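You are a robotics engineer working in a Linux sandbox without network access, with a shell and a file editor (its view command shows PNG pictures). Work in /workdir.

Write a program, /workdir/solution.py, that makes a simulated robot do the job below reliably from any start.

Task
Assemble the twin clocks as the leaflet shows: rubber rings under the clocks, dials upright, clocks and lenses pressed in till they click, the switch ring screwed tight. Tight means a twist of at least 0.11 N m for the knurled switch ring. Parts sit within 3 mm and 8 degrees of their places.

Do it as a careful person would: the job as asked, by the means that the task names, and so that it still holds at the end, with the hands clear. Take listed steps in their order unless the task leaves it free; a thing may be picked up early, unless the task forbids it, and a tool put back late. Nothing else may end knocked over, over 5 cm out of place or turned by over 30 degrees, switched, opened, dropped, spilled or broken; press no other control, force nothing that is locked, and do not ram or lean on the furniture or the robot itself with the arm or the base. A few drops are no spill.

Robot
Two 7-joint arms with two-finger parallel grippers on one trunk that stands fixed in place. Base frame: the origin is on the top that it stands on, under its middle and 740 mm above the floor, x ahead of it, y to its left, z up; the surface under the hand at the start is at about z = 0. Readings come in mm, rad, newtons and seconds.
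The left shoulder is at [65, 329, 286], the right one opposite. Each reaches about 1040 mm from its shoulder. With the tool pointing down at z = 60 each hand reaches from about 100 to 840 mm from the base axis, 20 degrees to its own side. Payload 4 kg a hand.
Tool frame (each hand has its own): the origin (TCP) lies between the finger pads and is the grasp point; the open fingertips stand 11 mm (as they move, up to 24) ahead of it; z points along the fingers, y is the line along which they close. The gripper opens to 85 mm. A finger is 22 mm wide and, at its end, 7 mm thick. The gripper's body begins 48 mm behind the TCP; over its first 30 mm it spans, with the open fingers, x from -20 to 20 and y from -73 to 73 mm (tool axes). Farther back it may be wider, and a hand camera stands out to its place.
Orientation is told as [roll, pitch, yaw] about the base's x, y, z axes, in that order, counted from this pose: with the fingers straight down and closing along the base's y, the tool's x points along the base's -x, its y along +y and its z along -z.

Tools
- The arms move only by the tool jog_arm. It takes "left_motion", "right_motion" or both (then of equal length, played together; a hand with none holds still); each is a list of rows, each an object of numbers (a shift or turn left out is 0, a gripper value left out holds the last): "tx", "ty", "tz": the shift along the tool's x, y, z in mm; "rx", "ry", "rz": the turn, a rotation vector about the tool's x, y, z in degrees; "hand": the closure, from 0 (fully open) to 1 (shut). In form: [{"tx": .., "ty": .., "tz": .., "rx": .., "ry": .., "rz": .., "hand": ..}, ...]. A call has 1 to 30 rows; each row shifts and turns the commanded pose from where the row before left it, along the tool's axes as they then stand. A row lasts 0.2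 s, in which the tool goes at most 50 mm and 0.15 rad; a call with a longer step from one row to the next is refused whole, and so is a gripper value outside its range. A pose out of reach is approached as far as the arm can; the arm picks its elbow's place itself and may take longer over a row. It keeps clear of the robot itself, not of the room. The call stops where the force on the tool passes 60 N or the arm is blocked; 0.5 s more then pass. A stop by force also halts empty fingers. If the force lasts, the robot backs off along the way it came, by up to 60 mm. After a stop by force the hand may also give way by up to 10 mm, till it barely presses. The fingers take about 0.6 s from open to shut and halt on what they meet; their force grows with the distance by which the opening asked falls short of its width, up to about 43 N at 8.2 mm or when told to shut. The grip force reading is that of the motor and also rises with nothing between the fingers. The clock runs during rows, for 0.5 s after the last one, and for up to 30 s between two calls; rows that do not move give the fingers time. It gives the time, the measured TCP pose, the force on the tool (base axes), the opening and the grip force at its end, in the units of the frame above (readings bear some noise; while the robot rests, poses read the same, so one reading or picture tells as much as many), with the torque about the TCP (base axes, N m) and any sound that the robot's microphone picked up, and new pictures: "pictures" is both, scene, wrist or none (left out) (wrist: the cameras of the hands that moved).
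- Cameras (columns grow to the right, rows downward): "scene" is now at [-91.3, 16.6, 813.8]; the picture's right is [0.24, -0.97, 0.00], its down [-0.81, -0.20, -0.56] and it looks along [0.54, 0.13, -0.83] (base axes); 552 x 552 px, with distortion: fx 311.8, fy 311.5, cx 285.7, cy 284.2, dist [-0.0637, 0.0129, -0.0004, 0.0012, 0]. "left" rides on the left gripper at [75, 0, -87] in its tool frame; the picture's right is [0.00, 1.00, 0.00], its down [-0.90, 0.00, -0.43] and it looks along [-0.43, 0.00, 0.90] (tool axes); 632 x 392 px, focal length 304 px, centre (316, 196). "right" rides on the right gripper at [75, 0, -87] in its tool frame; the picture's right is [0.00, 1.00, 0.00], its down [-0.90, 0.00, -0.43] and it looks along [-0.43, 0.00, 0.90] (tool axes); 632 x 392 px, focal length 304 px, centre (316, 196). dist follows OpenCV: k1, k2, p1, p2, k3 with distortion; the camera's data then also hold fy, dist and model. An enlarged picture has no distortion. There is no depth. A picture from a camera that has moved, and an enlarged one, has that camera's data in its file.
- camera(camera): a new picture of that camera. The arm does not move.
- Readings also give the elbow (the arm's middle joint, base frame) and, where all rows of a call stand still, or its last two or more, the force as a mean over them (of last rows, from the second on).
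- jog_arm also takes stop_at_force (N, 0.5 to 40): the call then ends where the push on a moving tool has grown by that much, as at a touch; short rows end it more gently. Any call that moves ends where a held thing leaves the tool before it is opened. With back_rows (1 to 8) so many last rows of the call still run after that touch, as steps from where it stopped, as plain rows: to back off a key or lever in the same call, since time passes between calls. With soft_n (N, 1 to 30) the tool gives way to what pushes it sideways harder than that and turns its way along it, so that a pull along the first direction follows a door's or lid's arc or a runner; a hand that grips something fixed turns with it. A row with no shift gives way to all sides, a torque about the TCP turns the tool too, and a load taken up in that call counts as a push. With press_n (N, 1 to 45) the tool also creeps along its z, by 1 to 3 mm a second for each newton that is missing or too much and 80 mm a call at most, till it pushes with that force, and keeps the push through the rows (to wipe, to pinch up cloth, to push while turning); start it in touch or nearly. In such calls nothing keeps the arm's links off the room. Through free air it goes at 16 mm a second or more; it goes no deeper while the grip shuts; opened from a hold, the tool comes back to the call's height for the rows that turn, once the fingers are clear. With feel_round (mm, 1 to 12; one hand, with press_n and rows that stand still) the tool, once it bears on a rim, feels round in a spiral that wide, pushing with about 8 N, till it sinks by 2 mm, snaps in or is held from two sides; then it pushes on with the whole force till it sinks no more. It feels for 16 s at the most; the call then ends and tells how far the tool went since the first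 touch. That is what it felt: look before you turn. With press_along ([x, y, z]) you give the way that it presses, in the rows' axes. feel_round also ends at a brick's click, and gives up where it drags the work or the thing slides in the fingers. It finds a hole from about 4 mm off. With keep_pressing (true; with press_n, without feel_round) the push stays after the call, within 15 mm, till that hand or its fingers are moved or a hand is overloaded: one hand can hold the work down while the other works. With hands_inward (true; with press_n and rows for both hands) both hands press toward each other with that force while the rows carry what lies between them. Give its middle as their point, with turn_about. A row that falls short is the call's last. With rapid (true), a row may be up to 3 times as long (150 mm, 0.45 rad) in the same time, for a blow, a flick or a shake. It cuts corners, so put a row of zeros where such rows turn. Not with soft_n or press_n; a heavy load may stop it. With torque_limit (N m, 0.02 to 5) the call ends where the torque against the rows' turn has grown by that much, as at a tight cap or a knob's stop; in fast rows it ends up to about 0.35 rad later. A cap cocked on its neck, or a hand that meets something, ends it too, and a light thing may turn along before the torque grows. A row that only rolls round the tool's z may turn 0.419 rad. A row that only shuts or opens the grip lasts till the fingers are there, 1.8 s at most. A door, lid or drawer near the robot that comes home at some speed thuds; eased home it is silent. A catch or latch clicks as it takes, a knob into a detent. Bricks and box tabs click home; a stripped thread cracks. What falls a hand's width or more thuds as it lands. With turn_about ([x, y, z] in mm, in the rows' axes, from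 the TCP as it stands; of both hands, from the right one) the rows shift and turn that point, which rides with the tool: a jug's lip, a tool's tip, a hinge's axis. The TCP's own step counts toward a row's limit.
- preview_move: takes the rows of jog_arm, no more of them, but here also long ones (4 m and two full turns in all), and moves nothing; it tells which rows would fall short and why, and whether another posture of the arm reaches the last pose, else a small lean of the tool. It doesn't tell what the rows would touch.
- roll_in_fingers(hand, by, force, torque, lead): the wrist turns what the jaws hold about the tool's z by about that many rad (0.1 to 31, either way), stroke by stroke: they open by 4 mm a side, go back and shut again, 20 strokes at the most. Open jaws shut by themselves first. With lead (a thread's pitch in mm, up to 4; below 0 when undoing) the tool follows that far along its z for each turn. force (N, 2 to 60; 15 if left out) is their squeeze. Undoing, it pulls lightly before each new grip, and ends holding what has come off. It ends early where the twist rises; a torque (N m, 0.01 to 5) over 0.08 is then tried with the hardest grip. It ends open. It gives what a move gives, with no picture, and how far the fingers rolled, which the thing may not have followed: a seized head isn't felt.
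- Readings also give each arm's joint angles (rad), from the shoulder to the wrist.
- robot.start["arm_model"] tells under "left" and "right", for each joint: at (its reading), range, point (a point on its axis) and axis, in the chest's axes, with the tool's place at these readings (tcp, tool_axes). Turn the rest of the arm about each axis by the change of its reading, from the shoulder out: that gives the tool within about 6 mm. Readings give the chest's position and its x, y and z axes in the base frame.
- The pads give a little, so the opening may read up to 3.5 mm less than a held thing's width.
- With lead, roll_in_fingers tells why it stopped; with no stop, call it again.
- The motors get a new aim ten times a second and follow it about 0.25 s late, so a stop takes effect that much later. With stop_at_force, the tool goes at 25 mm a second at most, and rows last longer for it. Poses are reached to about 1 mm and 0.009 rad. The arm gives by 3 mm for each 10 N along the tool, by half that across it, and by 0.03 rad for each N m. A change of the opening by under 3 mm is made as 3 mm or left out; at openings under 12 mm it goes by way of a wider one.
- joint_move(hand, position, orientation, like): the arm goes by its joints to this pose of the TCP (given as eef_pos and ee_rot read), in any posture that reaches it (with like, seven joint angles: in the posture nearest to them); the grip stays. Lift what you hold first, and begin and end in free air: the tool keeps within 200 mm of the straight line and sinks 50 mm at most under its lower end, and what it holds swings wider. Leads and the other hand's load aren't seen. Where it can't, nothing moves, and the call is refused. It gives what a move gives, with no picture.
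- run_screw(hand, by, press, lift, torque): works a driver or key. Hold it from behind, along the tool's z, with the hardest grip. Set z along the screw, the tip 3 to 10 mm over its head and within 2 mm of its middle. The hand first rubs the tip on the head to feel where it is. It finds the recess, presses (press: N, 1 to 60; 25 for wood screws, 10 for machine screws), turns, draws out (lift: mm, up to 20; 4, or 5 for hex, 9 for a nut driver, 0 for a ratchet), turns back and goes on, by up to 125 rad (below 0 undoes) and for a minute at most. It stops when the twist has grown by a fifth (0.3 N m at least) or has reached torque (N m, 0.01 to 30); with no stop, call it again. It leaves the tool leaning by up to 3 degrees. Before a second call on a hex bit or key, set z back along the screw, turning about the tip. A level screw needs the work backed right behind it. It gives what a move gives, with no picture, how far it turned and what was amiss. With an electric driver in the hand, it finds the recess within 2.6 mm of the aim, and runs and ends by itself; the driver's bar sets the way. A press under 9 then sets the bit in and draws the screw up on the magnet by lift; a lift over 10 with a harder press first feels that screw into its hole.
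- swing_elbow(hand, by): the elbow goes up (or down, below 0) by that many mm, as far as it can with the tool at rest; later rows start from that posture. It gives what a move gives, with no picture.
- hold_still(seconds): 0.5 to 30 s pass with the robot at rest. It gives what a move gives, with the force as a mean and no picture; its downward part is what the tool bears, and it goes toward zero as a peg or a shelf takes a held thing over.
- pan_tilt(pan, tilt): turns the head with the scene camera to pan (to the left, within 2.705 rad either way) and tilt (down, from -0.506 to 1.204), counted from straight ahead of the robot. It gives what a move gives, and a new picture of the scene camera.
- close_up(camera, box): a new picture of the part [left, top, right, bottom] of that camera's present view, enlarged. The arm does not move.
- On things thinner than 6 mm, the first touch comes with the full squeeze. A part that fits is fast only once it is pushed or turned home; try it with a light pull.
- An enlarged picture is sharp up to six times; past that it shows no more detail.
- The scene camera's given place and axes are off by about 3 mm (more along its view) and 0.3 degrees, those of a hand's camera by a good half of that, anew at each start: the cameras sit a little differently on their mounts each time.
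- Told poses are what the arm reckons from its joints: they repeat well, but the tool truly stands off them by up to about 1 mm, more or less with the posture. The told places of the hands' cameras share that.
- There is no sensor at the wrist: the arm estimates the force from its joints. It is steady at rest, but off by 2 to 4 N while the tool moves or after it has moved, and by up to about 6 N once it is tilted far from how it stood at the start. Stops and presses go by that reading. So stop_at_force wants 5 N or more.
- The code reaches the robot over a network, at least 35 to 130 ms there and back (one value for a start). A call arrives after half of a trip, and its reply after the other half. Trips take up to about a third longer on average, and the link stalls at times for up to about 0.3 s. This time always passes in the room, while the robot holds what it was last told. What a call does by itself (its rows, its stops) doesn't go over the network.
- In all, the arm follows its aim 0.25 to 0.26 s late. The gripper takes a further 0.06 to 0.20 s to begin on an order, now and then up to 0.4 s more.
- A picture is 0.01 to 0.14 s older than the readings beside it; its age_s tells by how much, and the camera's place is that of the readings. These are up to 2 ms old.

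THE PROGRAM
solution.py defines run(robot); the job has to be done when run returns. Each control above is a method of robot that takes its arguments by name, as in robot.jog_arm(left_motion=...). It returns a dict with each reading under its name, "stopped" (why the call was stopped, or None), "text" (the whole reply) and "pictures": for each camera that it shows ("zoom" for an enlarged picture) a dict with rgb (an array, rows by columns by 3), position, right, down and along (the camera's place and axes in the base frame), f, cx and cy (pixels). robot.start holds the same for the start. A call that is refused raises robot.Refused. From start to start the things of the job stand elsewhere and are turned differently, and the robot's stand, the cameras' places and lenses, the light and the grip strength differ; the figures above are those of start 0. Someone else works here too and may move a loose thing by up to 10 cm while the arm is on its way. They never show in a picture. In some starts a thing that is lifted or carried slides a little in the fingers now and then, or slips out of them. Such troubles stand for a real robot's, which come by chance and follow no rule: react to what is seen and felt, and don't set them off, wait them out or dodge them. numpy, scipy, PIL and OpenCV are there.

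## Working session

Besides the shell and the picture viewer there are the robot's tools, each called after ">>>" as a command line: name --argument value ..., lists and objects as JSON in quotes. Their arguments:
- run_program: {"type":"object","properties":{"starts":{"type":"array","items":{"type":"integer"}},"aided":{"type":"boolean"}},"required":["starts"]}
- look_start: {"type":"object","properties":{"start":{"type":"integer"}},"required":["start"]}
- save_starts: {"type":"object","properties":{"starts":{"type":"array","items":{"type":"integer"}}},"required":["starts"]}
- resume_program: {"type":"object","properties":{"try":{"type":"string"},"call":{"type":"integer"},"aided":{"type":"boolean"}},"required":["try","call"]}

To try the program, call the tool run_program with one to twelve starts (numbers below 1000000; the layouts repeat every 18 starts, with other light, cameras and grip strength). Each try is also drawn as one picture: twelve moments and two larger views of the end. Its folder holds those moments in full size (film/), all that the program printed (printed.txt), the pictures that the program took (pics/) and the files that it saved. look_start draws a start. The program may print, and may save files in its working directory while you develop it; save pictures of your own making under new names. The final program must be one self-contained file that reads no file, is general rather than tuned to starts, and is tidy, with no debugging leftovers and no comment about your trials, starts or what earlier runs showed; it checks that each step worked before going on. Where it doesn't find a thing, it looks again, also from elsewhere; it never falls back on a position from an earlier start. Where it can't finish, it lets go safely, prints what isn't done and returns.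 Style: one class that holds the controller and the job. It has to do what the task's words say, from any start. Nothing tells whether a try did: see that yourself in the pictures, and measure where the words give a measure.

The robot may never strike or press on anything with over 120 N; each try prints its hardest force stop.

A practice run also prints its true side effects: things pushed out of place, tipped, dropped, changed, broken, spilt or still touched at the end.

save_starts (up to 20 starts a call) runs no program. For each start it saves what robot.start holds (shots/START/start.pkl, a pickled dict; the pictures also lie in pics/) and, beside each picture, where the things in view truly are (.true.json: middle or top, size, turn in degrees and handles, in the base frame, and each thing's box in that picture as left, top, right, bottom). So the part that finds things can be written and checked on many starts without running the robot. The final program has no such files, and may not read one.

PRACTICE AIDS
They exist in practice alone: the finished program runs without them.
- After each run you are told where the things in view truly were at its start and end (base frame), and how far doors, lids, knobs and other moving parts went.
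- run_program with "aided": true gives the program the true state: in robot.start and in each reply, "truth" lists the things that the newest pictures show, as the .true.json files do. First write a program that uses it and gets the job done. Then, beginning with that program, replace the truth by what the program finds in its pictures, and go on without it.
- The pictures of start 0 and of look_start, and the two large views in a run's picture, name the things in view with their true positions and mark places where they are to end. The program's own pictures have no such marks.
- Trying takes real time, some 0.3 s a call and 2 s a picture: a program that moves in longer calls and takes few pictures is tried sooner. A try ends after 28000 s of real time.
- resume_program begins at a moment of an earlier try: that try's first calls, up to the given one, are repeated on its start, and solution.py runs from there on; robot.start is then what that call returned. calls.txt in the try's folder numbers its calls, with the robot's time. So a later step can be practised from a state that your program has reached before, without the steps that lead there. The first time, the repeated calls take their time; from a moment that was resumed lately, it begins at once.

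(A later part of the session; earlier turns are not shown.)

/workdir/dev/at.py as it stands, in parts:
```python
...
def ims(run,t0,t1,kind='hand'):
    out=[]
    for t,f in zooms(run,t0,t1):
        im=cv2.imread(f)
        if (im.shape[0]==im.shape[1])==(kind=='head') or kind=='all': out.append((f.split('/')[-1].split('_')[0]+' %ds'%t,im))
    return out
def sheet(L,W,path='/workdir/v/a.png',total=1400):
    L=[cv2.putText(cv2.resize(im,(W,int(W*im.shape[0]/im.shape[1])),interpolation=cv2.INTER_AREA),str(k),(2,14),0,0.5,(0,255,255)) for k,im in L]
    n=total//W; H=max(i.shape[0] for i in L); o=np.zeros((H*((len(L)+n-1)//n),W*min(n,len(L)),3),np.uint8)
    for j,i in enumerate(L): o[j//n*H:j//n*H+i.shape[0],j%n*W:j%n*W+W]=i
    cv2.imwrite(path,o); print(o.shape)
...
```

>>> run_program --starts '[1020,1021,1022,1023,1024,1025,40014,40016,40018,40019,40022,40023]'

```text
start 1020: the program ran to its end; ended at 613 s after 431 calls; force stops 0; side effects: none; picture: runs/042_start1020/film.png
truly, at the start (base frame, mm): clock housing middle [269.0, 50.0, 59.0], turned -90.0 degrees; rubber mounting ring middle [311.0, 285.0, 24.0], turned -90.0 degrees; rubber mounting ring middle [357.0, 198.0, 24.0], turned -106.0 degrees; green lamp lens middle [253.0, 232.0, 30.0], turned -126.0 degrees; orange lamp lens middle [41.0, 271.0, 9.0], turned -124.0 degrees; blue lamp lens middle [131.0, 284.0, 12.0], turned 42.0 degrees; black speedometer middle [271.0, -198.0, 42.0], turned -69.0 degrees; white rev counter middle [316.0, -95.0, 42.0], turned -115.0 degrees; knurled switch ring middle [216.0, -130.0, 23.0], turned -90.0 degrees; clocks leaflet middle [546.0, 42.0, 133.0], turned -85.0 degrees; clock parts board middle [271.0, 50.0, 13.0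], turned -90.0 degrees
truly, at the end (base frame, mm): clock housing middle [269.0, 50.0, 59.0], turned -90.0 degrees; rubber mounting ring middle [319.0, 100.0, 100.0], turned -122.0 degrees; rubber mounting ring middle [319.0, 1.0, 100.0], turned -105.0 degrees; green lamp lens middle [253.0, 86.0, 79.0], turned 146.0 degrees; orange lamp lens middle [253.0, 50.0, 79.0], turned 169.0 degrees; blue lamp lens middle [253.0, 14.0, 79.0], turned 41.0 degrees; black speedometer middle [319.0, 100.0, 95.0], turned -90.0 degrees; white rev counter middle [319.0, 0.0, 95.0], turned -90.0 degrees; knurled switch ring middle [202.0, 50.0, 91.0], turned -90.0 degrees; yellow duster middle [309.0, -493.0, 22.0], its own corners [[368.0, -470.0, 5.0], [415.0, -534.0, 17.0], [259.0, -435.0, 43.0], [304.0, -403.0, 1.0]], 20% lying open; water tub middle [466.0, 550.0, 28.0], turned -90.0 degrees
The twin clocks are assembled.

start 1021: the program ran to its end; ended at 498 s after 336 calls; force stops 0; side effects: none; picture: runs/042_start1021/film.png
truly, at the start (base frame, mm): clock housing middle [319.0, 50.0, 59.0], turned -90.0 degrees; rubber mounting ring middle [361.0, 285.0, 24.0], turned -90.0 degrees; rubber mounting ring middle [441.0, 258.0, 19.0], turned 97.0 degrees; green lamp lens middle [298.0, 252.0, 30.0], turned 151.0 degrees; orange lamp lens middle [215.0, 241.0, 30.0], turned 46.0 degrees; blue lamp lens middle [261.0, 285.0, 30.0], turned -90.0 degrees; black speedometer middle [312.0, -199.0, 42.0], turned -129.0 degrees; white rev counter middle [366.0, -95.0, 42.0], turned -115.0 degrees; knurled switch ring middle [266.0, -130.0, 23.0], turned -90.0 degrees; clock parts board middle [321.0, 50.0, 13.0], turned -90.0 degrees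; clocks leaflet middle [598.0, 73.0, 133.0], turned -91.0 degrees
truly, at the end (base frame, mm): clock housing middle [319.0, 50.0, 59.0], turned -90.0 degrees; rubber mounting ring middle [370.0, 100.0, 100.0], turned -93.0 degrees; rubber mounting ring middle [369.0, 0.0, 100.0], turned 99.0 degrees; green lamp lens middle [303.0, 86.0, 79.0], turned 60.0 degrees; orange lamp lens middle [303.0, 50.0, 79.0], turned -44.0 degrees; blue lamp lens middle [303.0, 14.0, 79.0], turned -121.0 degrees; black speedometer middle [369.0, 100.0, 95.0], turned -90.0 degrees; white rev counter middle [369.0, 0.0, 95.0], turned -90.0 degrees; knurled switch ring middle [252.0, 50.0, 91.0], turned -58.0 degrees; yellow duster middle [359.0, -493.0, 22.0], its own corners [[418.0, -470.0, 5.0], [465.0, -534.0, 17.0], [309.0, -435.0, 43.0], [354.0, -403.0, 1.0]], 20% lying open; water tub middle [516.0, 550.0, 28.0], turned -90.0 degrees
The twin clocks are assembled.

start 1022: the program ran to its end; ended at 468 s after 309 calls; force stops 0; side effects: none; picture: runs/042_start1022/film.png
truly, at the start (base frame, mm): clock housing middle [269.0, 50.0, 59.0], turned -90.0 degrees; rubber mounting ring middle [278.0, 297.0, 24.0], turned -8.0 degrees; rubber mounting ring middle [311.0, 193.0, 24.0], turned -90.0 degrees; green lamp lens middle [169.0, 211.0, 30.0], turned 70.0 degrees; orange lamp lens middle [211.0, 195.0, 30.0], turned -90.0 degrees; blue lamp lens middle [187.0, 291.0, 30.0], turned 26.0 degrees; black speedometer middle [316.0, -175.0, 42.0], turned -70.0 degrees; white rev counter middle [316.0, -95.0, 42.0], turned -115.0 degrees; knurled switch ring middle [216.0, -130.0, 23.0], turned -90.0 degrees; clocks leaflet middle [527.0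, -56.0, 133.0], turned -82.0 degrees; clock parts board middle [271.0, 50.0, 13.0], turned -90.0 degrees
truly, at the end (base frame, mm): clock housing middle [269.0, 50.0, 59.0], turned -90.0 degrees; rubber mounting ring middle [319.0, 100.0, 100.0], turned -35.0 degrees; rubber mounting ring middle [319.0, 0.0, 100.0], turned -90.0 degrees; green lamp lens middle [253.0, 86.0, 79.0], turned -22.0 degrees; orange lamp lens middle [253.0, 50.0, 79.0], turned -179.0 degrees; blue lamp lens middle [253.0, 14.0, 79.0], turned 26.0 degrees; black speedometer middle [319.0, 100.0, 95.0], turned -90.0 degrees; white rev counter middle [319.0, 0.0, 95.0], turned -90.0 degrees; knurled switch ring middle [202.0, 50.0, 91.0], turned -62.0 degrees; yellow duster middle [309.0, -493.0, 22.0], its own corners [[368.0, -470.0, 5.0], [415.0, -534.0, 17.0], [259.0, -435.0, 43.0], [304.0, -403.0, 1.0]], 20% lying open; water tub middle [466.0, 550.0, 28.0], turned -90.0 degrees
The twin clocks are assembled.

start 1023: the program ran to its end; ended at 729 s after 485 calls; force stops 0; side effects: none; picture: runs/042_start1023/film.png
truly, at the start (base frame, mm): clock housing middle [319.0, 50.0, 59.0], turned -90.0 degrees; rubber mounting ring middle [341.0, 299.0, 24.0], turned 155.0 degrees; rubber mounting ring middle [386.0, 210.0, 24.0], turned -5.0 degrees; green lamp lens middle [301.0, 219.0, 30.0], turned 8.0 degrees; orange lamp lens middle [149.0, 230.0, 12.0], turned -140.0 degrees; blue lamp lens middle [261.0, 285.0, 30.0], turned -90.0 degrees; black speedometer middle [387.0, -201.0, 42.0], turned -178.0 degrees; white rev counter middle [463.0, -102.0, 26.0], turned -105.0 degrees; knurled switch ring middle [266.0, -130.0, 23.0], turned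 -90.0 degrees; clocks leaflet middle [586.0, 142.0, 133.0], turned -91.0 degrees; clock parts board middle [321.0, 50.0, 13.0], turned -90.0 degrees
truly, at the end (base frame, mm): clock housing middle [319.0, 50.0, 59.0], turned -90.0 degrees; rubber mounting ring middle [369.0, 101.0, 100.0], turned 156.0 degrees; rubber mounting ring middle [369.0, 1.0, 100.0], turned -32.0 degrees; green lamp lens middle [303.0, 86.0, 79.0], turned -135.0 degrees; orange lamp lens middle [303.0, 50.0, 79.0], turned -107.0 degrees; blue lamp lens middle [303.0, 14.0, 79.0], turned -90.0 degrees; black speedometer middle [369.0, 100.0, 95.0], turned -88.0 degrees; white rev counter middle [369.0, 0.0, 95.0], turned -89.0 degrees; knurled switch ring middle [252.0, 50.0, 91.0], turned -59.0 degrees; yellow duster middle [359.0, -493.0, 22.0], its own corners [[418.0, -470.0, 5.0], [465.0, -534.0, 17.0], [309.0, -435.0, 43.0], [354.0, -403.0, 1.0]], 20% lying open; water tub middle [516.0, 550.0, 28.0], turned -90.0 degrees
The twin clocks are assembled.

start 1024: the program ran to its end; ended at 479 s after 310 calls; force stops 0; side effects: none; picture: runs/042_start1024/film.png
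truly, at the start (base frame, mm): clock housing middle [319.0, 50.0, 59.0], turned -90.0 degrees; rubber mounting ring middle [422.0, 280.0, 24.0], turned 111.0 degrees; rubber mounting ring middle [361.0, 193.0, 24.0], turned -90.0 degrees; green lamp lens middle [261.0, 240.0, 30.0], turned -90.0 degrees; orange lamp lens middle [261.0, 195.0, 30.0], turned -90.0 degrees; blue lamp lens middle [200.0, 250.0, 12.0], turned -90.0 degrees; black speedometer middle [366.0, -175.0, 42.0], turned -70.0 degrees; white rev counter middle [366.0, -95.0, 42.0], turned -115.0 degrees; knurled switch ring middle [266.0, -130.0, 23.0], turned -90.0 degrees; clocks leaflet middle [586.0, 97.0, 133.0], turned -89.0 degrees; clock parts board middle [321.0, 50.0, 13.0], turned -90.0 degrees
truly, at the end (base frame, mm): clock housing middle [319.0, 50.0, 59.0], turned -90.0 degrees; rubber mounting ring middle [369.0, 101.0, 100.0], turned 110.0 degrees; rubber mounting ring middle [369.0, 1.0, 100.0], turned -89.0 degrees; green lamp lens middle [303.0, 86.0, 79.0], turned -178.0 degrees; orange lamp lens middle [303.0, 50.0, 79.0], turned 179.0 degrees; blue lamp lens middle [303.0, 14.0, 79.0], turned -89.0 degrees; black speedometer middle [369.0, 100.0, 95.0], turned -90.0 degrees; white rev counter middle [369.0, 0.0, 95.0], turned -89.0 degrees; knurled switch ring middle [252.0, 50.0, 91.0], turned -91.0 degrees; yellow duster middle [359.0, -493.0, 22.0], its own corners [[418.0, -470.0, 5.0], [465.0, -534.0, 17.0], [309.0, -435.0, 43.0], [354.0, -403.0, 1.0]], 20% lying open; water tub middle [516.0, 550.0, 28.0], turned -90.0 degrees
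The twin clocks are assembled.

start 1025: the program ran to its end; ended at 620 s after 463 calls; force stops 0; side effects: none; picture: runs/042_start1025/film.png
truly, at the start (base frame, mm): clock housing middle [315.0, 134.0, 59.0], turned -87.0 degrees; rubber mounting ring middle [346.0, 371.0, 24.0], turned -87.0 degrees; rubber mounting ring middle [425.0, 293.0, 21.0], turned 24.0 degrees; green lamp lens middle [275.0, 323.0, 30.0], turned -140.0 degrees; orange lamp lens middle [291.0, 278.0, 30.0], turned -177.0 degrees; blue lamp lens middle [164.0, 381.0, 12.0], turned -97.0 degrees; black speedometer middle [373.0, -89.0, 42.0], turned -67.0 degrees; white rev counter middle [369.0, -9.0, 42.0], turned -112.0 degrees; knurled switch ring middle [271.0, -48.0, 23.0], turned -87.0 degrees; clocks leaflet middle [580.0, 193.0, 133.0], turned -89.0 degrees; water tub middle [516.0, 650.0, 28.0], turned -90.0 degrees; clock parts board middle [317.0, 134.0, 13.0], turned -87.0 degrees
truly, at the end (base frame, mm): clock housing middle [315.0, 134.0, 59.0], turned -87.0 degrees; rubber mounting ring middle [363.0, 186.0, 100.0], turned -87.0 degrees; rubber mounting ring middle [367.0, 87.0, 100.0], turned 94.0 degrees; green lamp lens middle [297.0, 169.0, 79.0], turned 160.0 degrees; orange lamp lens middle [299.0, 133.0, 79.0], turned 94.0 degrees; blue lamp lens middle [301.0, 97.0, 79.0], turned 42.0 degrees; black speedometer middle [363.0, 186.0, 95.0], turned -87.0 degrees; white rev counter middle [367.0, 87.0, 95.0], turned -88.0 degrees; knurled switch ring middle [248.0, 131.0, 91.0], turned -79.0 degrees; yellow duster middle [359.0, -393.0, 22.0], its own corners [[418.0, -370.0, 5.0], [465.0, -434.0, 17.0], [309.0, -335.0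, 43.0], [354.0, -303.0, 1.0]], 20% lying open; water tub middle [516.0, 650.0, 28.0], turned -90.0 degrees; clocks leaflet middle [580.0, 193.0, 133.0], turned -89.0 degrees
The twin clocks are assembled.

start 40014: the program ran to its end; ended at 1840 s after 1370 calls; force stops 0; side effects: blue lens on the floor; picture: runs/042_start40014/film.png
truly, at the start (base frame, mm): clock housing middle [319.0, 150.0, 59.0], turned -90.0 degrees; rubber mounting ring middle [411.0, 402.0, 24.0], turned 107.0 degrees; rubber mounting ring middle [361.0, 293.0, 24.0], turned -90.0 degrees; green lamp lens middle [261.0, 340.0, 30.0], turned -90.0 degrees; orange lamp lens middle [326.0, 361.0, 30.0], turned 124.0 degrees; black speedometer middle [345.0, -94.0, 42.0], turned -141.0 degrees; white rev counter middle [366.0, 5.0, 42.0], turned -115.0 degrees; knurled switch ring middle [266.0, -30.0, 23.0], turned -90.0 degrees; clocks leaflet middle [580.0, 183.0, 133.0], turned -88.0 degrees; clock parts board middle [321.0, 150.0, 13.0], turned -90.0 degrees; water tub middle [516.0, 650.0, 28.0], turned -90.0 degrees
truly, at the end (base frame, mm): clock housing middle [319.0, 150.0, 59.0], turned -90.0 degrees; rubber mounting ring middle [369.0, 100.0, 100.0], turned 80.0 degrees; rubber mounting ring middle [370.0, 200.0, 100.0], turned -89.0 degrees; green lamp lens middle [303.0, 186.0, 79.0], turned -150.0 degrees; orange lamp lens middle [303.0, 150.0, 79.0], turned -147.0 degrees; blue lamp lens middle [-587.0, 967.0, -731.0], turned 46.0 degrees; black speedometer middle [369.0, 200.0, 95.0], turned -90.0 degrees; white rev counter middle [369.0, 100.0, 95.0], turned -90.0 degrees; knurled switch ring middle [252.0, 150.0, 91.0], turned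 -91.0 degrees; yellow duster middle [359.0, -393.0, 22.0], its own corners [[418.0, -370.0, 5.0], [465.0, -434.0, 17.0], [309.0, -335.0, 43.0], [354.0, -303.0, 1.0]], 20% lying open; water tub middle [516.0, 650.0, 28.0], turned -90.0 degrees; clock parts board middle [321.0, 150.0, 13.0], turned -90.0 degrees; clocks leaflet middle [580.0, 183.0, 133.0], turned -88.0 degrees
Not done: blue lens. Last hindrance: the left arm was stopped on its way: stopped in row 4 (left hand): the held thing left the tool; the commanded pose is now the measured one.

start 40016: the program ran to its end; ended at 560 s after 367 calls; force stops 0; side effects: none; picture: runs/042_start40016/film.png
truly, at the start (base frame, mm): clock housing middle [319.0, 50.0, 59.0], turned -90.0 degrees; rubber mounting ring middle [361.0, 285.0, 24.0], turned -90.0 degrees; rubber mounting ring middle [361.0, 193.0, 24.0], turned -90.0 degrees; green lamp lens middle [195.0, 220.0, 9.0], turned 99.0 degrees; orange lamp lens middle [193.0, 191.0, 9.0], turned -89.0 degrees; blue lamp lens middle [261.0, 285.0, 30.0], turned -90.0 degrees; black speedometer middle [410.0, -200.0, 42.0], turned 141.0 degrees; white rev counter middle [415.0, -94.0, 42.0], turned 116.0 degrees; knurled switch ring middle [266.0, -130.0, 23.0], turned -90.0 degrees; clocks leaflet middle [598.0, 56.0, 133.0], turned -95.0 degrees; clock parts board middle [321.0, 50.0, 13.0], turned -90.0 degrees; water tub middle [516.0, 550.0, 28.0], turned -90.0 degrees
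truly, at the end (base frame, mm): clock housing middle [319.0, 50.0, 59.0], turned -90.0 degrees; rubber mounting ring middle [369.0, 100.0, 100.0], turned -90.0 degrees; rubber mounting ring middle [370.0, 0.0, 100.0], turned -92.0 degrees; green lamp lens middle [303.0, 86.0, 79.0], turned -144.0 degrees; orange lamp lens middle [303.0, 50.0, 79.0], turned 67.0 degrees; blue lamp lens middle [303.0, 14.0, 79.0], turned -119.0 degrees; black speedometer middle [369.0, 100.0, 95.0], turned -90.0 degrees; white rev counter middle [369.0, 0.0, 95.0], turned -90.0 degrees; knurled switch ring middle [252.0, 50.0, 91.0], turned -88.0 degrees; yellow duster middle [359.0, -493.0, 22.0], its own corners [[418.0, -470.0, 5.0], [465.0, -534.0, 17.0], [309.0, -435.0, 43.0], [354.0, -403.0, 1.0]], 20% lying open; water tub middle [516.0, 550.0, 28.0], turned -90.0 degrees
The twin clocks are assembled.

start 40018: the program ran to its end; ended at 463 s after 308 calls; force stops 0; side effects: none; picture: runs/042_start40018/film.png
truly, at the start (base frame, mm): clock housing middle [319.0, 0.0, 59.0], turned -90.0 degrees; rubber mounting ring middle [399.0, 237.0, 24.0], turned 86.0 degrees; rubber mounting ring middle [361.0, 143.0, 24.0], turned -90.0 degrees; green lamp lens middle [300.0, 169.0, 30.0], turned -172.0 degrees; orange lamp lens middle [216.0, 192.0, 30.0], turned 150.0 degrees; blue lamp lens middle [261.0, 235.0, 30.0], turned -90.0 degrees; black speedometer middle [343.0, -250.0, 42.0], turned 154.0 degrees; white rev counter middle [366.0, -145.0, 42.0], turned -115.0 degrees; knurled switch ring middle [266.0, -180.0, 23.0], turned -90.0 degrees; clock parts board middle [321.0, 0.0, 13.0], turned -90.0 degrees; clocks leaflet middle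 [564.0, -71.0, 133.0], turned -86.0 degrees
truly, at the end (base frame, mm): clock housing middle [319.0, 0.0, 59.0], turned -90.0 degrees; rubber mounting ring middle [368.0, 50.0, 100.0], turned 82.0 degrees; rubber mounting ring middle [369.0, -50.0, 100.0], turned -88.0 degrees; green lamp lens middle [303.0, 36.0, 79.0], turned 98.0 degrees; orange lamp lens middle [303.0, 0.0, 79.0], turned 61.0 degrees; blue lamp lens middle [303.0, -36.0, 79.0], turned -121.0 degrees; black speedometer middle [369.0, 50.0, 95.0], turned -89.0 degrees; white rev counter middle [369.0, -50.0, 95.0], turned -90.0 degrees; knurled switch ring middle [252.0, 1.0, 91.0], turned -91.0 degrees; yellow duster middle [359.0, -543.0, 22.0], its own corners [[418.0, -520.0, 5.0], [465.0, -584.0, 17.0], [309.0, -485.0, 43.0], [354.0, -453.0, 1.0]], 20% lying open; water tub middle [516.0, 500.0, 28.0], turned -90.0 degrees
The twin clocks are assembled.

start 40019: the program ran to its end; ended at 551 s after 360 calls; force stops 0; side effects: none; picture: runs/042_start40019/film.png
truly, at the start (base frame, mm): clock housing middle [319.0, 50.0, 59.0], turned -90.0 degrees; rubber mounting ring middle [381.0, 292.0, 24.0], turned -78.0 degrees; rubber mounting ring middle [361.0, 193.0, 24.0], turned -90.0 degrees; green lamp lens middle [216.0, 229.0, 30.0], turned 87.0 degrees; orange lamp lens middle [289.0, 195.0, 30.0], turned -173.0 degrees; blue lamp lens middle [261.0, 285.0, 30.0], turned -90.0 degrees; black speedometer middle [348.0, -189.0, 42.0], turned -102.0 degrees; white rev counter middle [428.0, -112.0, 42.0], turned -13.0 degrees; knurled switch ring middle [266.0, -130.0, 23.0], turned -90.0 degrees; clock parts board middle [321.0, 50.0, 13.0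], turned -90.0 degrees; clocks leaflet middle [589.0, 55.0, 133.0], turned -93.0 degrees
truly, at the end (base frame, mm): clock housing middle [319.0, 50.0, 59.0], turned -90.0 degrees; rubber mounting ring middle [369.0, 100.0, 100.0], turned -75.0 degrees; rubber mounting ring middle [370.0, 0.0, 100.0], turned -89.0 degrees; green lamp lens middle [303.0, 86.0, 79.0], turned -47.0 degrees; orange lamp lens middle [303.0, 50.0, 79.0], turned 60.0 degrees; blue lamp lens middle [303.0, 14.0, 79.0], turned -119.0 degrees; black speedometer middle [369.0, 100.0, 95.0], turned -90.0 degrees; white rev counter middle [369.0, 0.0, 95.0], turned -90.0 degrees; knurled switch ring middle [252.0, 50.0, 91.0], turned -60.0 degrees; yellow duster middle [359.0, -493.0, 22.0], its own corners [[418.0, -470.0, 5.0], [465.0, -534.0, 17.0], [309.0, -435.0, 43.0], [354.0, -403.0, 1.0]], 20% lying open; water tub middle [516.0, 550.0, 28.0], turned -90.0 degrees
The twin clocks are assembled.

start 40022: the program ran to its end; ended at 616 s after 424 calls; force stops 0; side effects: none; picture: runs/042_start40022/film.png
truly, at the start (base frame, mm): clock housing middle [267.0, 62.0, 59.0], turned -85.0 degrees; rubber mounting ring middle [255.0, 310.0, 24.0], turned -40.0 degrees; rubber mounting ring middle [370.0, 245.0, 21.0], turned 9.0 degrees; green lamp lens middle [261.0, 226.0, 30.0], turned 154.0 degrees; orange lamp lens middle [135.0, 194.0, 12.0], turned -130.0 degrees; blue lamp lens middle [149.0, 258.0, 30.0], turned -58.0 degrees; black speedometer middle [306.0, -187.0, 42.0], turned 23.0 degrees; white rev counter middle [326.0, -79.0, 42.0], turned -110.0 degrees; knurled switch ring middle [229.0, -122.0, 23.0], turned -85.0 degrees;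 clocks leaflet middle [537.0, 73.0, 133.0], turned -85.0 degrees; clock parts board middle [269.0, 62.0, 13.0], turned -85.0 degrees
truly, at the end (base frame, mm): clock housing middle [267.0, 62.0, 59.0], turned -85.0 degrees; rubber mounting ring middle [321.0, 16.0, 100.0], turned -65.0 degrees; rubber mounting ring middle [313.0, 116.0, 100.0], turned 0.0 degrees; green lamp lens middle [248.0, 97.0, 79.0], turned 64.0 degrees; orange lamp lens middle [251.0, 61.0, 79.0], turned -128.0 degrees; blue lamp lens middle [254.0, 25.0, 79.0], turned -59.0 degrees; black speedometer middle [313.0, 116.0, 95.0], turned -86.0 degrees; white rev counter middle [321.0, 16.0, 95.0], turned -86.0 degrees; knurled switch ring middle [200.0, 57.0, 91.0], turned -57.0 degrees; yellow duster middle [309.0, -443.0, 22.0], its own corners [[368.0, -420.0, 5.0], [415.0, -484.0, 17.0], [259.0, -385.0, 43.0], [304.0, -353.0, 1.0]], 20% lying open; water tub middle [466.0, 600.0, 28.0], turned -90.0 degrees
The twin clocks are assembled.

start 40023: the program ran to its end; ended at 598 s after 434 calls; force stops 0; side effects: none; picture: runs/042_start40023/film.png
truly, at the start (base frame, mm): clock housing middle [269.0, 150.0, 59.0], turned -90.0 degrees; rubber mounting ring middle [311.0, 385.0, 24.0], turned -90.0 degrees; rubber mounting ring middle [311.0, 293.0, 24.0], turned -90.0 degrees; green lamp lens middle [185.0, 342.0, 30.0], turned -169.0 degrees; orange lamp lens middle [211.0, 295.0, 30.0], turned -90.0 degrees; blue lamp lens middle [211.0, 385.0, 30.0], turned -90.0 degrees; black speedometer middle [316.0, -75.0, 42.0], turned -70.0 degrees; white rev counter middle [409.0, 10.0, 31.0], turned -180.0 degrees; knurled switch ring middle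 [216.0, -30.0, 23.0], turned -90.0 degrees; clocks leaflet middle [549.0, 163.0, 133.0], turned -96.0 degrees; clock parts board middle [271.0, 150.0, 13.0], turned -90.0 degrees; water tub middle [466.0, 650.0, 28.0], turned -90.0 degrees
truly, at the end (base frame, mm): clock housing middle [269.0, 151.0, 59.0], turned -90.0 degrees; rubber mounting ring middle [319.0, 101.0, 100.0], turned 46.0 degrees; rubber mounting ring middle [319.0, 201.0, 100.0], turned -95.0 degrees; green lamp lens middle [253.0, 187.0, 79.0], turned -169.0 degrees; orange lamp lens middle [253.0, 151.0, 79.0], turned -179.0 degrees; blue lamp lens middle [253.0, 115.0, 79.0], turned -50.0 degrees; black speedometer middle [319.0, 201.0, 95.0], turned -90.0 degrees; white rev counter middle [319.0, 101.0, 95.0], turned -89.0 degrees; knurled switch ring middle [202.0, 151.0, 91.0], turned -90.0 degrees; water tub middle [466.0, 650.0, 28.0], turned -90.0 degrees; yellow duster middle [309.0, -393.0, 22.0], its own corners [[368.0, -370.0, 5.0], [415.0, -434.0, 17.0], [259.0, -335.0, 43.0], [304.0, -303.0, 1.0]], 20% lying open; clock parts board middle [271.0, 150.0, 13.0], turned -90.0 degrees; clocks leaflet middle [549.0, 163.0, 133.0], turned -96.0 degrees
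The twin clocks are assembled.
```

```bash
cd /workdir; for d in runs/042_*; do echo $d $(grep hold_still $d/calls.txt | tr '\n' ';'); done; cd dev; python at.py 042_start40014 150 400 200 all
```

```text
runs/042_start1020
runs/042_start1021 299 456.1 s hold_still;
runs/042_start1022
runs/042_start1023
runs/042_start1024
runs/042_start1025 227 252.6 s hold_still;355 493.2 s hold_still;
runs/042_start40014 323 435.4 s hold_still;1262 1710.1 s hold_still;
runs/042_start40016
runs/042_start40018
runs/042_start40019
runs/042_start40022 191 327.6 s hold_still;213 357.2 s hold_still;385 572.7 s hold_still;
runs/042_start40023
(1200, 1400, 3)
```

View /workdir/v/a.png

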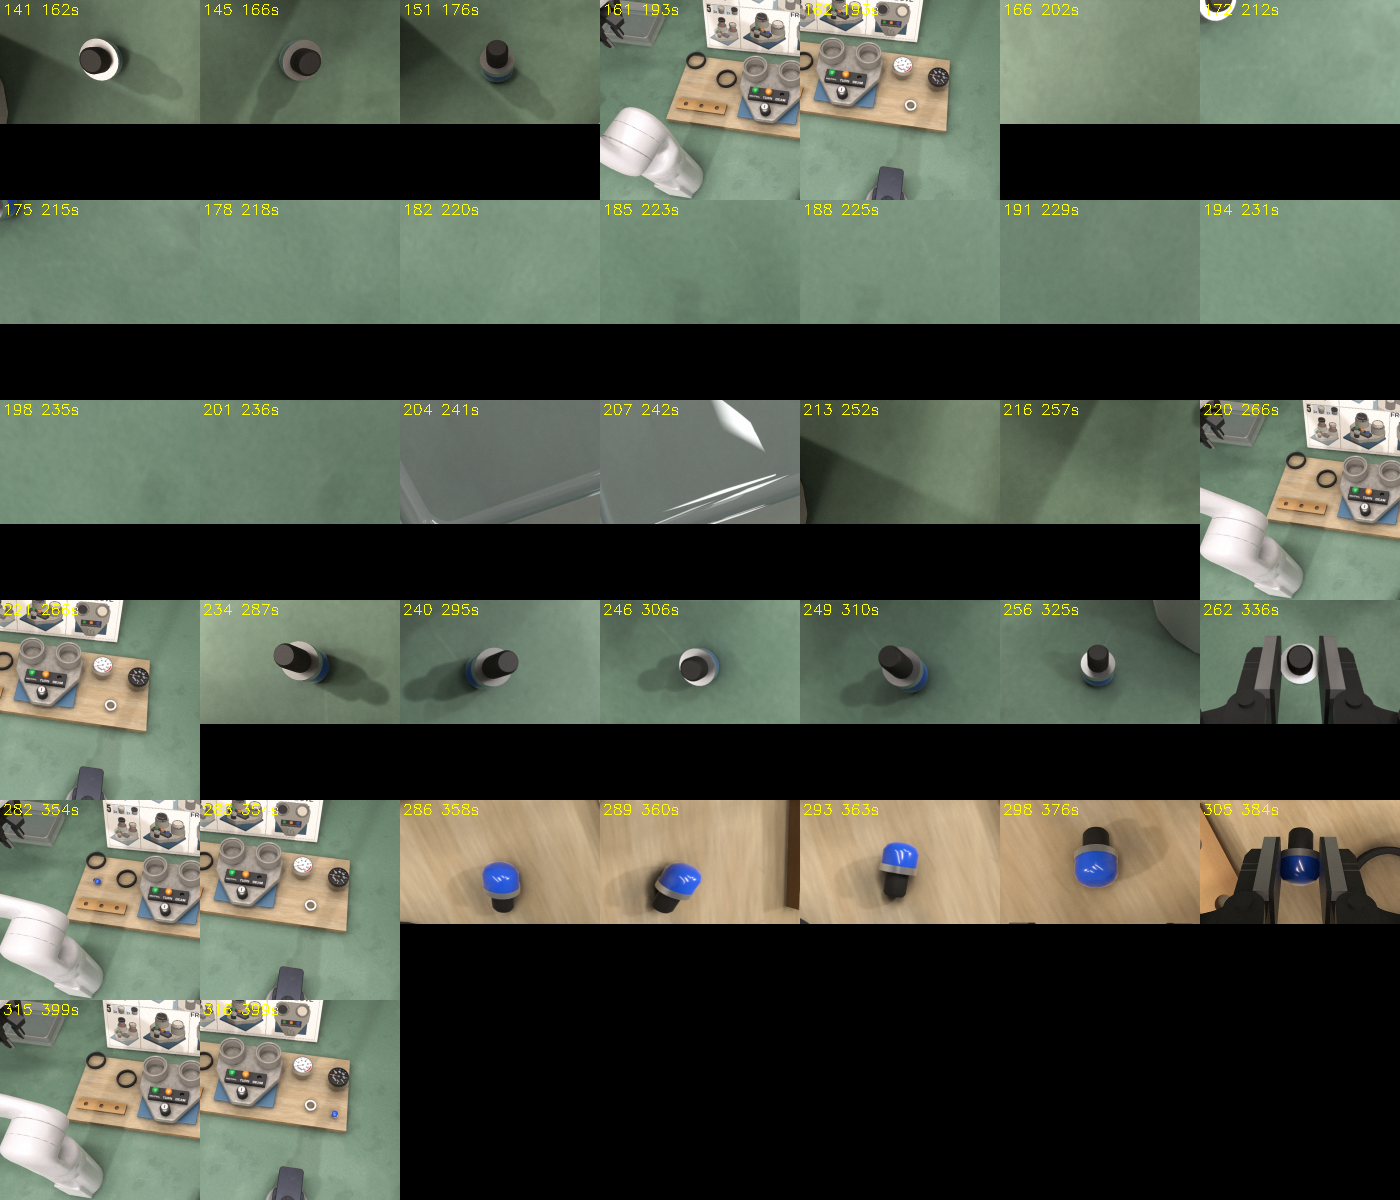

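```bash
cd /workdir; sed -n '288,335p' runs/042_start40014/calls.txt | tr '\n' ';'; ls runs/042_start40014/film; cd dev; python at.py 042_start40014 398 470 280 all
```

```text
288 403.4 s preview_move;289 403.6 s preview_move;290 403.7 s preview_move;291 403.9 s preview_move;292 404.0 s preview_move;293 404.1 s preview_move;294 404.3 s preview_move;295 404.4 s preview_move;296 404.5 s preview_move;297 404.7 s preview_move;298 404.8 s preview_move;299 405.0 s preview_move;300 406.7 s jog_arm;301 407.7 s jog_arm;302 412.3 s joint_move;303 412.4 s preview_move;304 413.6 s jog_arm;305 413.7 s close_up;306 413.9 s preview_move;307 415.5 s jog_arm;308 415.6 s close_up;309 418.8 s jog_arm;310 419.0 s preview_move;311 420.2 s jog_arm;312 420.4 s close_up;313 421.3 s jog_arm;314 424.9 s jog_arm;315 426.1 s jog_arm;316 427.2 s jog_arm;317 428.6 s jog_arm;318 428.8 s preview_move;319 431.8 s jog_arm;320 431.9 s close_up;321 432.1 s close_up;322 433.3 s jog_arm;323 435.4 s hold_still;324 436.9 s jog_arm;325 437.0 s preview_move;326 441.2 s jog_arm;327 441.3 s close_up;328 441.4 s close_up;329 442.3 s preview_move;330 446.5 s jog_arm;331 446.6 s close_up;332 446.8 s preview_move;333 449.0 s jog_arm;334 449.1 s close_up;335 452.9 s preview_move;00_0s.png
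01_49s.png
02_103s.png
03_166s.png
04_267s.png
05_425s.png
06_665s.png
07_822s.png
08_1018s.png
09_1256s.png
10_1546s.png
11_1840s.png
(1120, 1400, 3)
```

View /workdir/v/a.png

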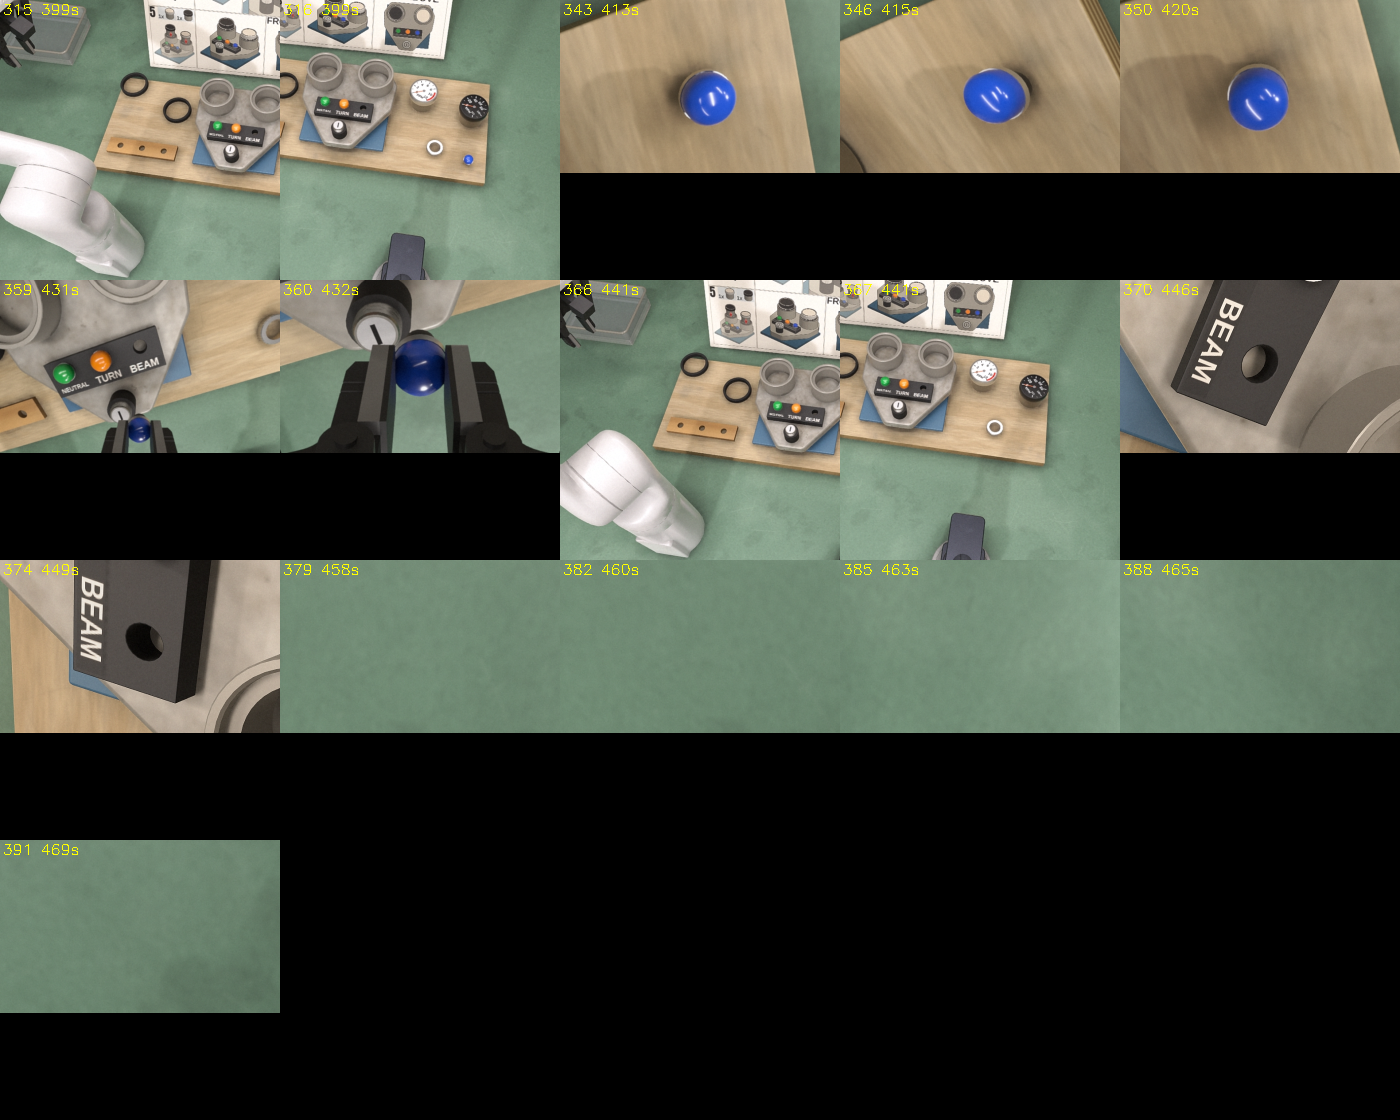

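```bash
cd /workdir/dev && python - <<'E'
import at
L=[]
for r,t in (('042_start1021',456),('042_start1025',252.6),('042_start1025',493),('042_start40014',1710),('042_start40022',327.6),('042_start40022',357),('042_start40022',572.7)):
    a=at.ims(r,t-30,t,'all')[-2:]; b=at.ims(r,t,t+40,'all')[:5]
    x=(a+b)[:7]
    L+=[(r[9:]+' '+k.split()[1],im) for k,im in x]
at.sheet(L,200)
E
cd /workdir; sed -n '1225,1282p' solution.py; grep -n "hindrance" src/*.py
```

```text
(1400, 1400, 3)
            points += [spot.point for spot in sorted(found, key=lambda spot: -spot.score - dial * spot.darkness)]
        return points

    def changes(self, name, near):
        """Points where something has turned up since a part was last taken: on the ground, and propped higher."""
        shape, points = SHAPES[name], []
        for before, now in zip(self.earlier_overview, self.overview):
            change = np.linalg.norm(cv2.GaussianBlur(self.log_colour(now) - self.log_colour(before), None, 1.2), axis=2)
            new = (change > 0.2) * self.shade(now, "taken") * self.masked(now, self.blocking(True)).seen > 0.5
            patches = cv2.morphologyEx(new.astype(np.uint8), cv2.MORPH_CLOSE, np.ones((7, 7), np.uint8))
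            _, _, stats, middles = cv2.connectedComponentsWithStats(patches)
            for area, pixel in zip(stats[1:, cv2.CC_STAT_AREA], middles[1:]):
                point = self.grounded(now, pixel, min(shape.radius, shape.height / 2))
                if area * (np.linalg.norm(point - now.position) / now.focal) ** 2 > 0.2 * shape.area:
                    points.append(point)
        for point in sorted(points, key=lambda point: np.linalg.norm(point - near))[:6]:
            yield point
            if point[2] > 60:
                yield point + 32 * unit(self.head_view.position - point)

    def leads(self, seat):
        """Ever less likely places to look for a part."""
        name, views = seat.part, list(self.overview)
        last, home = self.last_seen.get(name), self.seat_centre(seat)
        if seat.label in self.begun or last is not None and np.linalg.norm((last - home)[:2]) < 35:
            yield home
        likely = self.candidates(name, views)[:3]
        if last is not None:
            yield from (point for point in likely if np.linalg.norm(point - last) < 120)
            yield from self.changes(name, last)
            yield last
        yield from likely
        self.survey()
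        yield from self.candidates(name, self.overview)[:4]
        for hand in HANDS:
            views += self.wide_views(hand)
            yield from self.candidates(name, views[-2:])[:4]
        yield from self.candidates(name, views, on_housing=True)[:4]
        yield home
        self.survey()
        views += [self.head_zoom(x, y) for x in (-150, 130) for y in (-400, 0, 400)]
        yield from self.candidates(name, views, strictness=0.5)[:8]

    def find(self, seat):
        """A seat's part; not the twin that is fitted, nor, for one round, one that no hand could get at."""
        tried = [self.seat_centre(other) for other in self.fitted if KIND[other.part] == KIND[seat.part]]
        shunned, self.dead_ends = tried + self.dead_ends, []
        for point in self.leads(seat):
            if all(np.linalg.norm(point - other) > 16 for other in tried):
                tried.append(point)
                part = self.examine(seat, point)
                if part and all(np.linalg.norm(part.centre - other) > 9 for other in shunned):
                    return part
        raise Setback(f"no {seat.part} is to be seen")

    # -------------------------------------------------------------- grasping

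    @staticmethod
src/08_class.py:23:        self.hindrance = "none"
src/70_job.py:275:                self.hindrance = str(setback)
src/70_job.py:312:            print(f"Not done: {', '.join(missing)}. Last hindrance: {self.hindrance}.")
```

View /workdir/v/a.png

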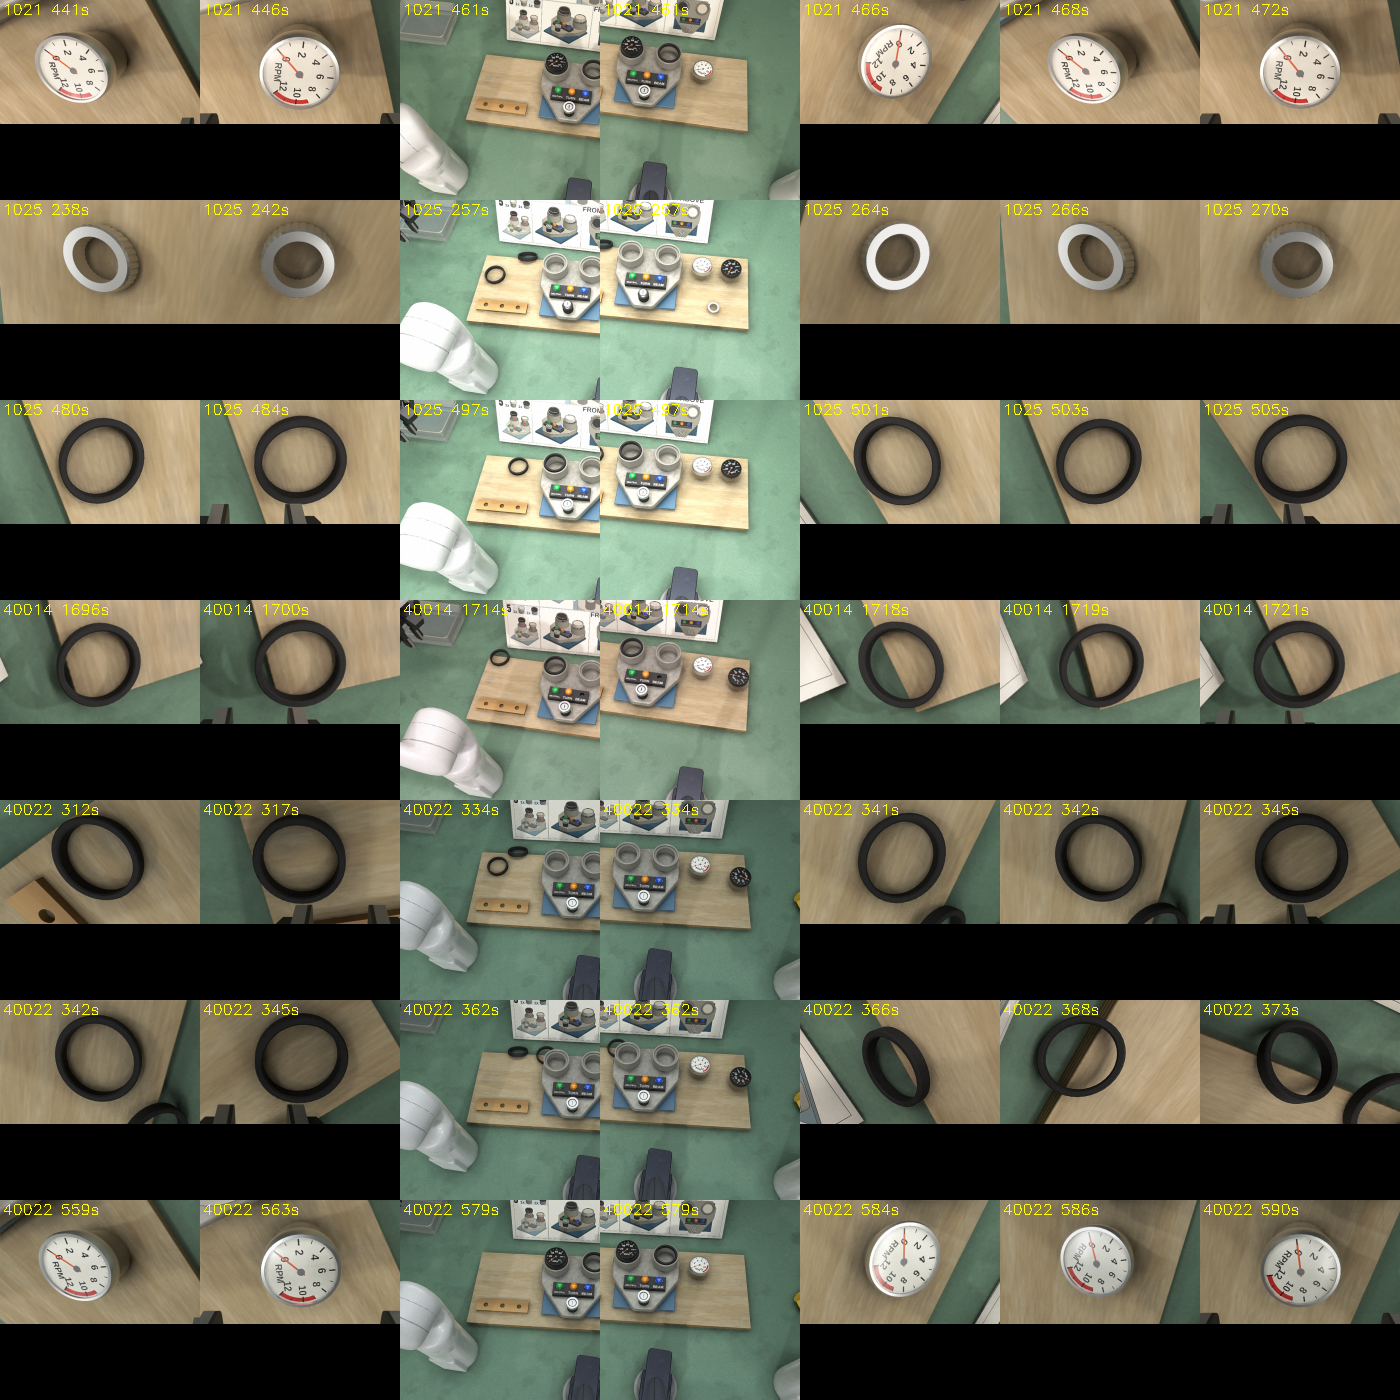

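```bash
cd /workdir/dev && python - <<'E'
import at
at.sheet(at.ims('042_start1025',250,260,'all')[:2],600)
E
cd /workdir; sed -n '262,320p' src/70_job.py
```

```text
(600, 1200, 3)
                self.grip = None
        for hand in HANDS:
            points = self.tool_points(self.width(hand), self.holding(hand))
            if self.clearance([self.pose(hand)], points, self.airspace) < 3 * HEADWAY:
                self.withdraw(hand)

    def attempt(self, step, *arguments):
        """Runs a step and gives its result; after a setback it gets the hands clear and gives None."""
        try:
            return step(*arguments)
        except (Setback, self.robot.Refused, ValueError, cv2.error) as setback:
            log(f"Setback: {setback}", trace(setback))
            if step != self.recover:
                self.hindrance = str(setback)
                self.attempt(self.recover)
        return None

    def let_down(self):
        """Lowers what is still held till it touches, beside the work, and lets go of it."""
        hand = self.grip.hand
        self.park(hand)
        position, rotation = self.pose(hand)
        self.feel_towards(hand, np.r_[position[:2], 20], rotation)
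        self.let_go(12)

    def next_seat(self, rounds):
        """The first seat in the leaflet's order that is open and still worth a try."""
        for seat in SEATS:
            ready = all(other in self.fitted for other in self.beneath(seat))
            if seat not in self.fitted and ready and rounds.count(seat) < ROUNDS_PER_SEAT:
                return seat
        return None

    def assemble(self):
        """Fills the seats one by one, then puts down what is still held and takes both hands clear."""
        rounds = []
        if any(self.attempt(self.learn_bench, pan) for pan in (0.15, 0.15, 0.4, -0.1)):
            while (seat := self.next_seat(rounds)) and self.state["clock"] < TIME_ALLOWED:
                rounds.append(seat)
                log("-----", seat.label, self.state["clock"])
                if self.attempt(self.advance, seat):
                    self.fitted.append(seat)
                    self.last_seen.pop(seat.part, None)
        for step in (self.set_down, self.let_down):
            if self.grip:
                self.attempt(step)
        for hand in HANDS:
            self.attempt(self.park, hand)
        missing = [seat.label for seat in SEATS if seat not in self.fitted]
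        if missing:
            print(f"Not done: {', '.join(missing)}. Last hindrance: {self.hindrance}.")
        else:
            print("The twin clocks are assembled.")


def run(robot):
    ClockAssembler(robot).assemble()
```

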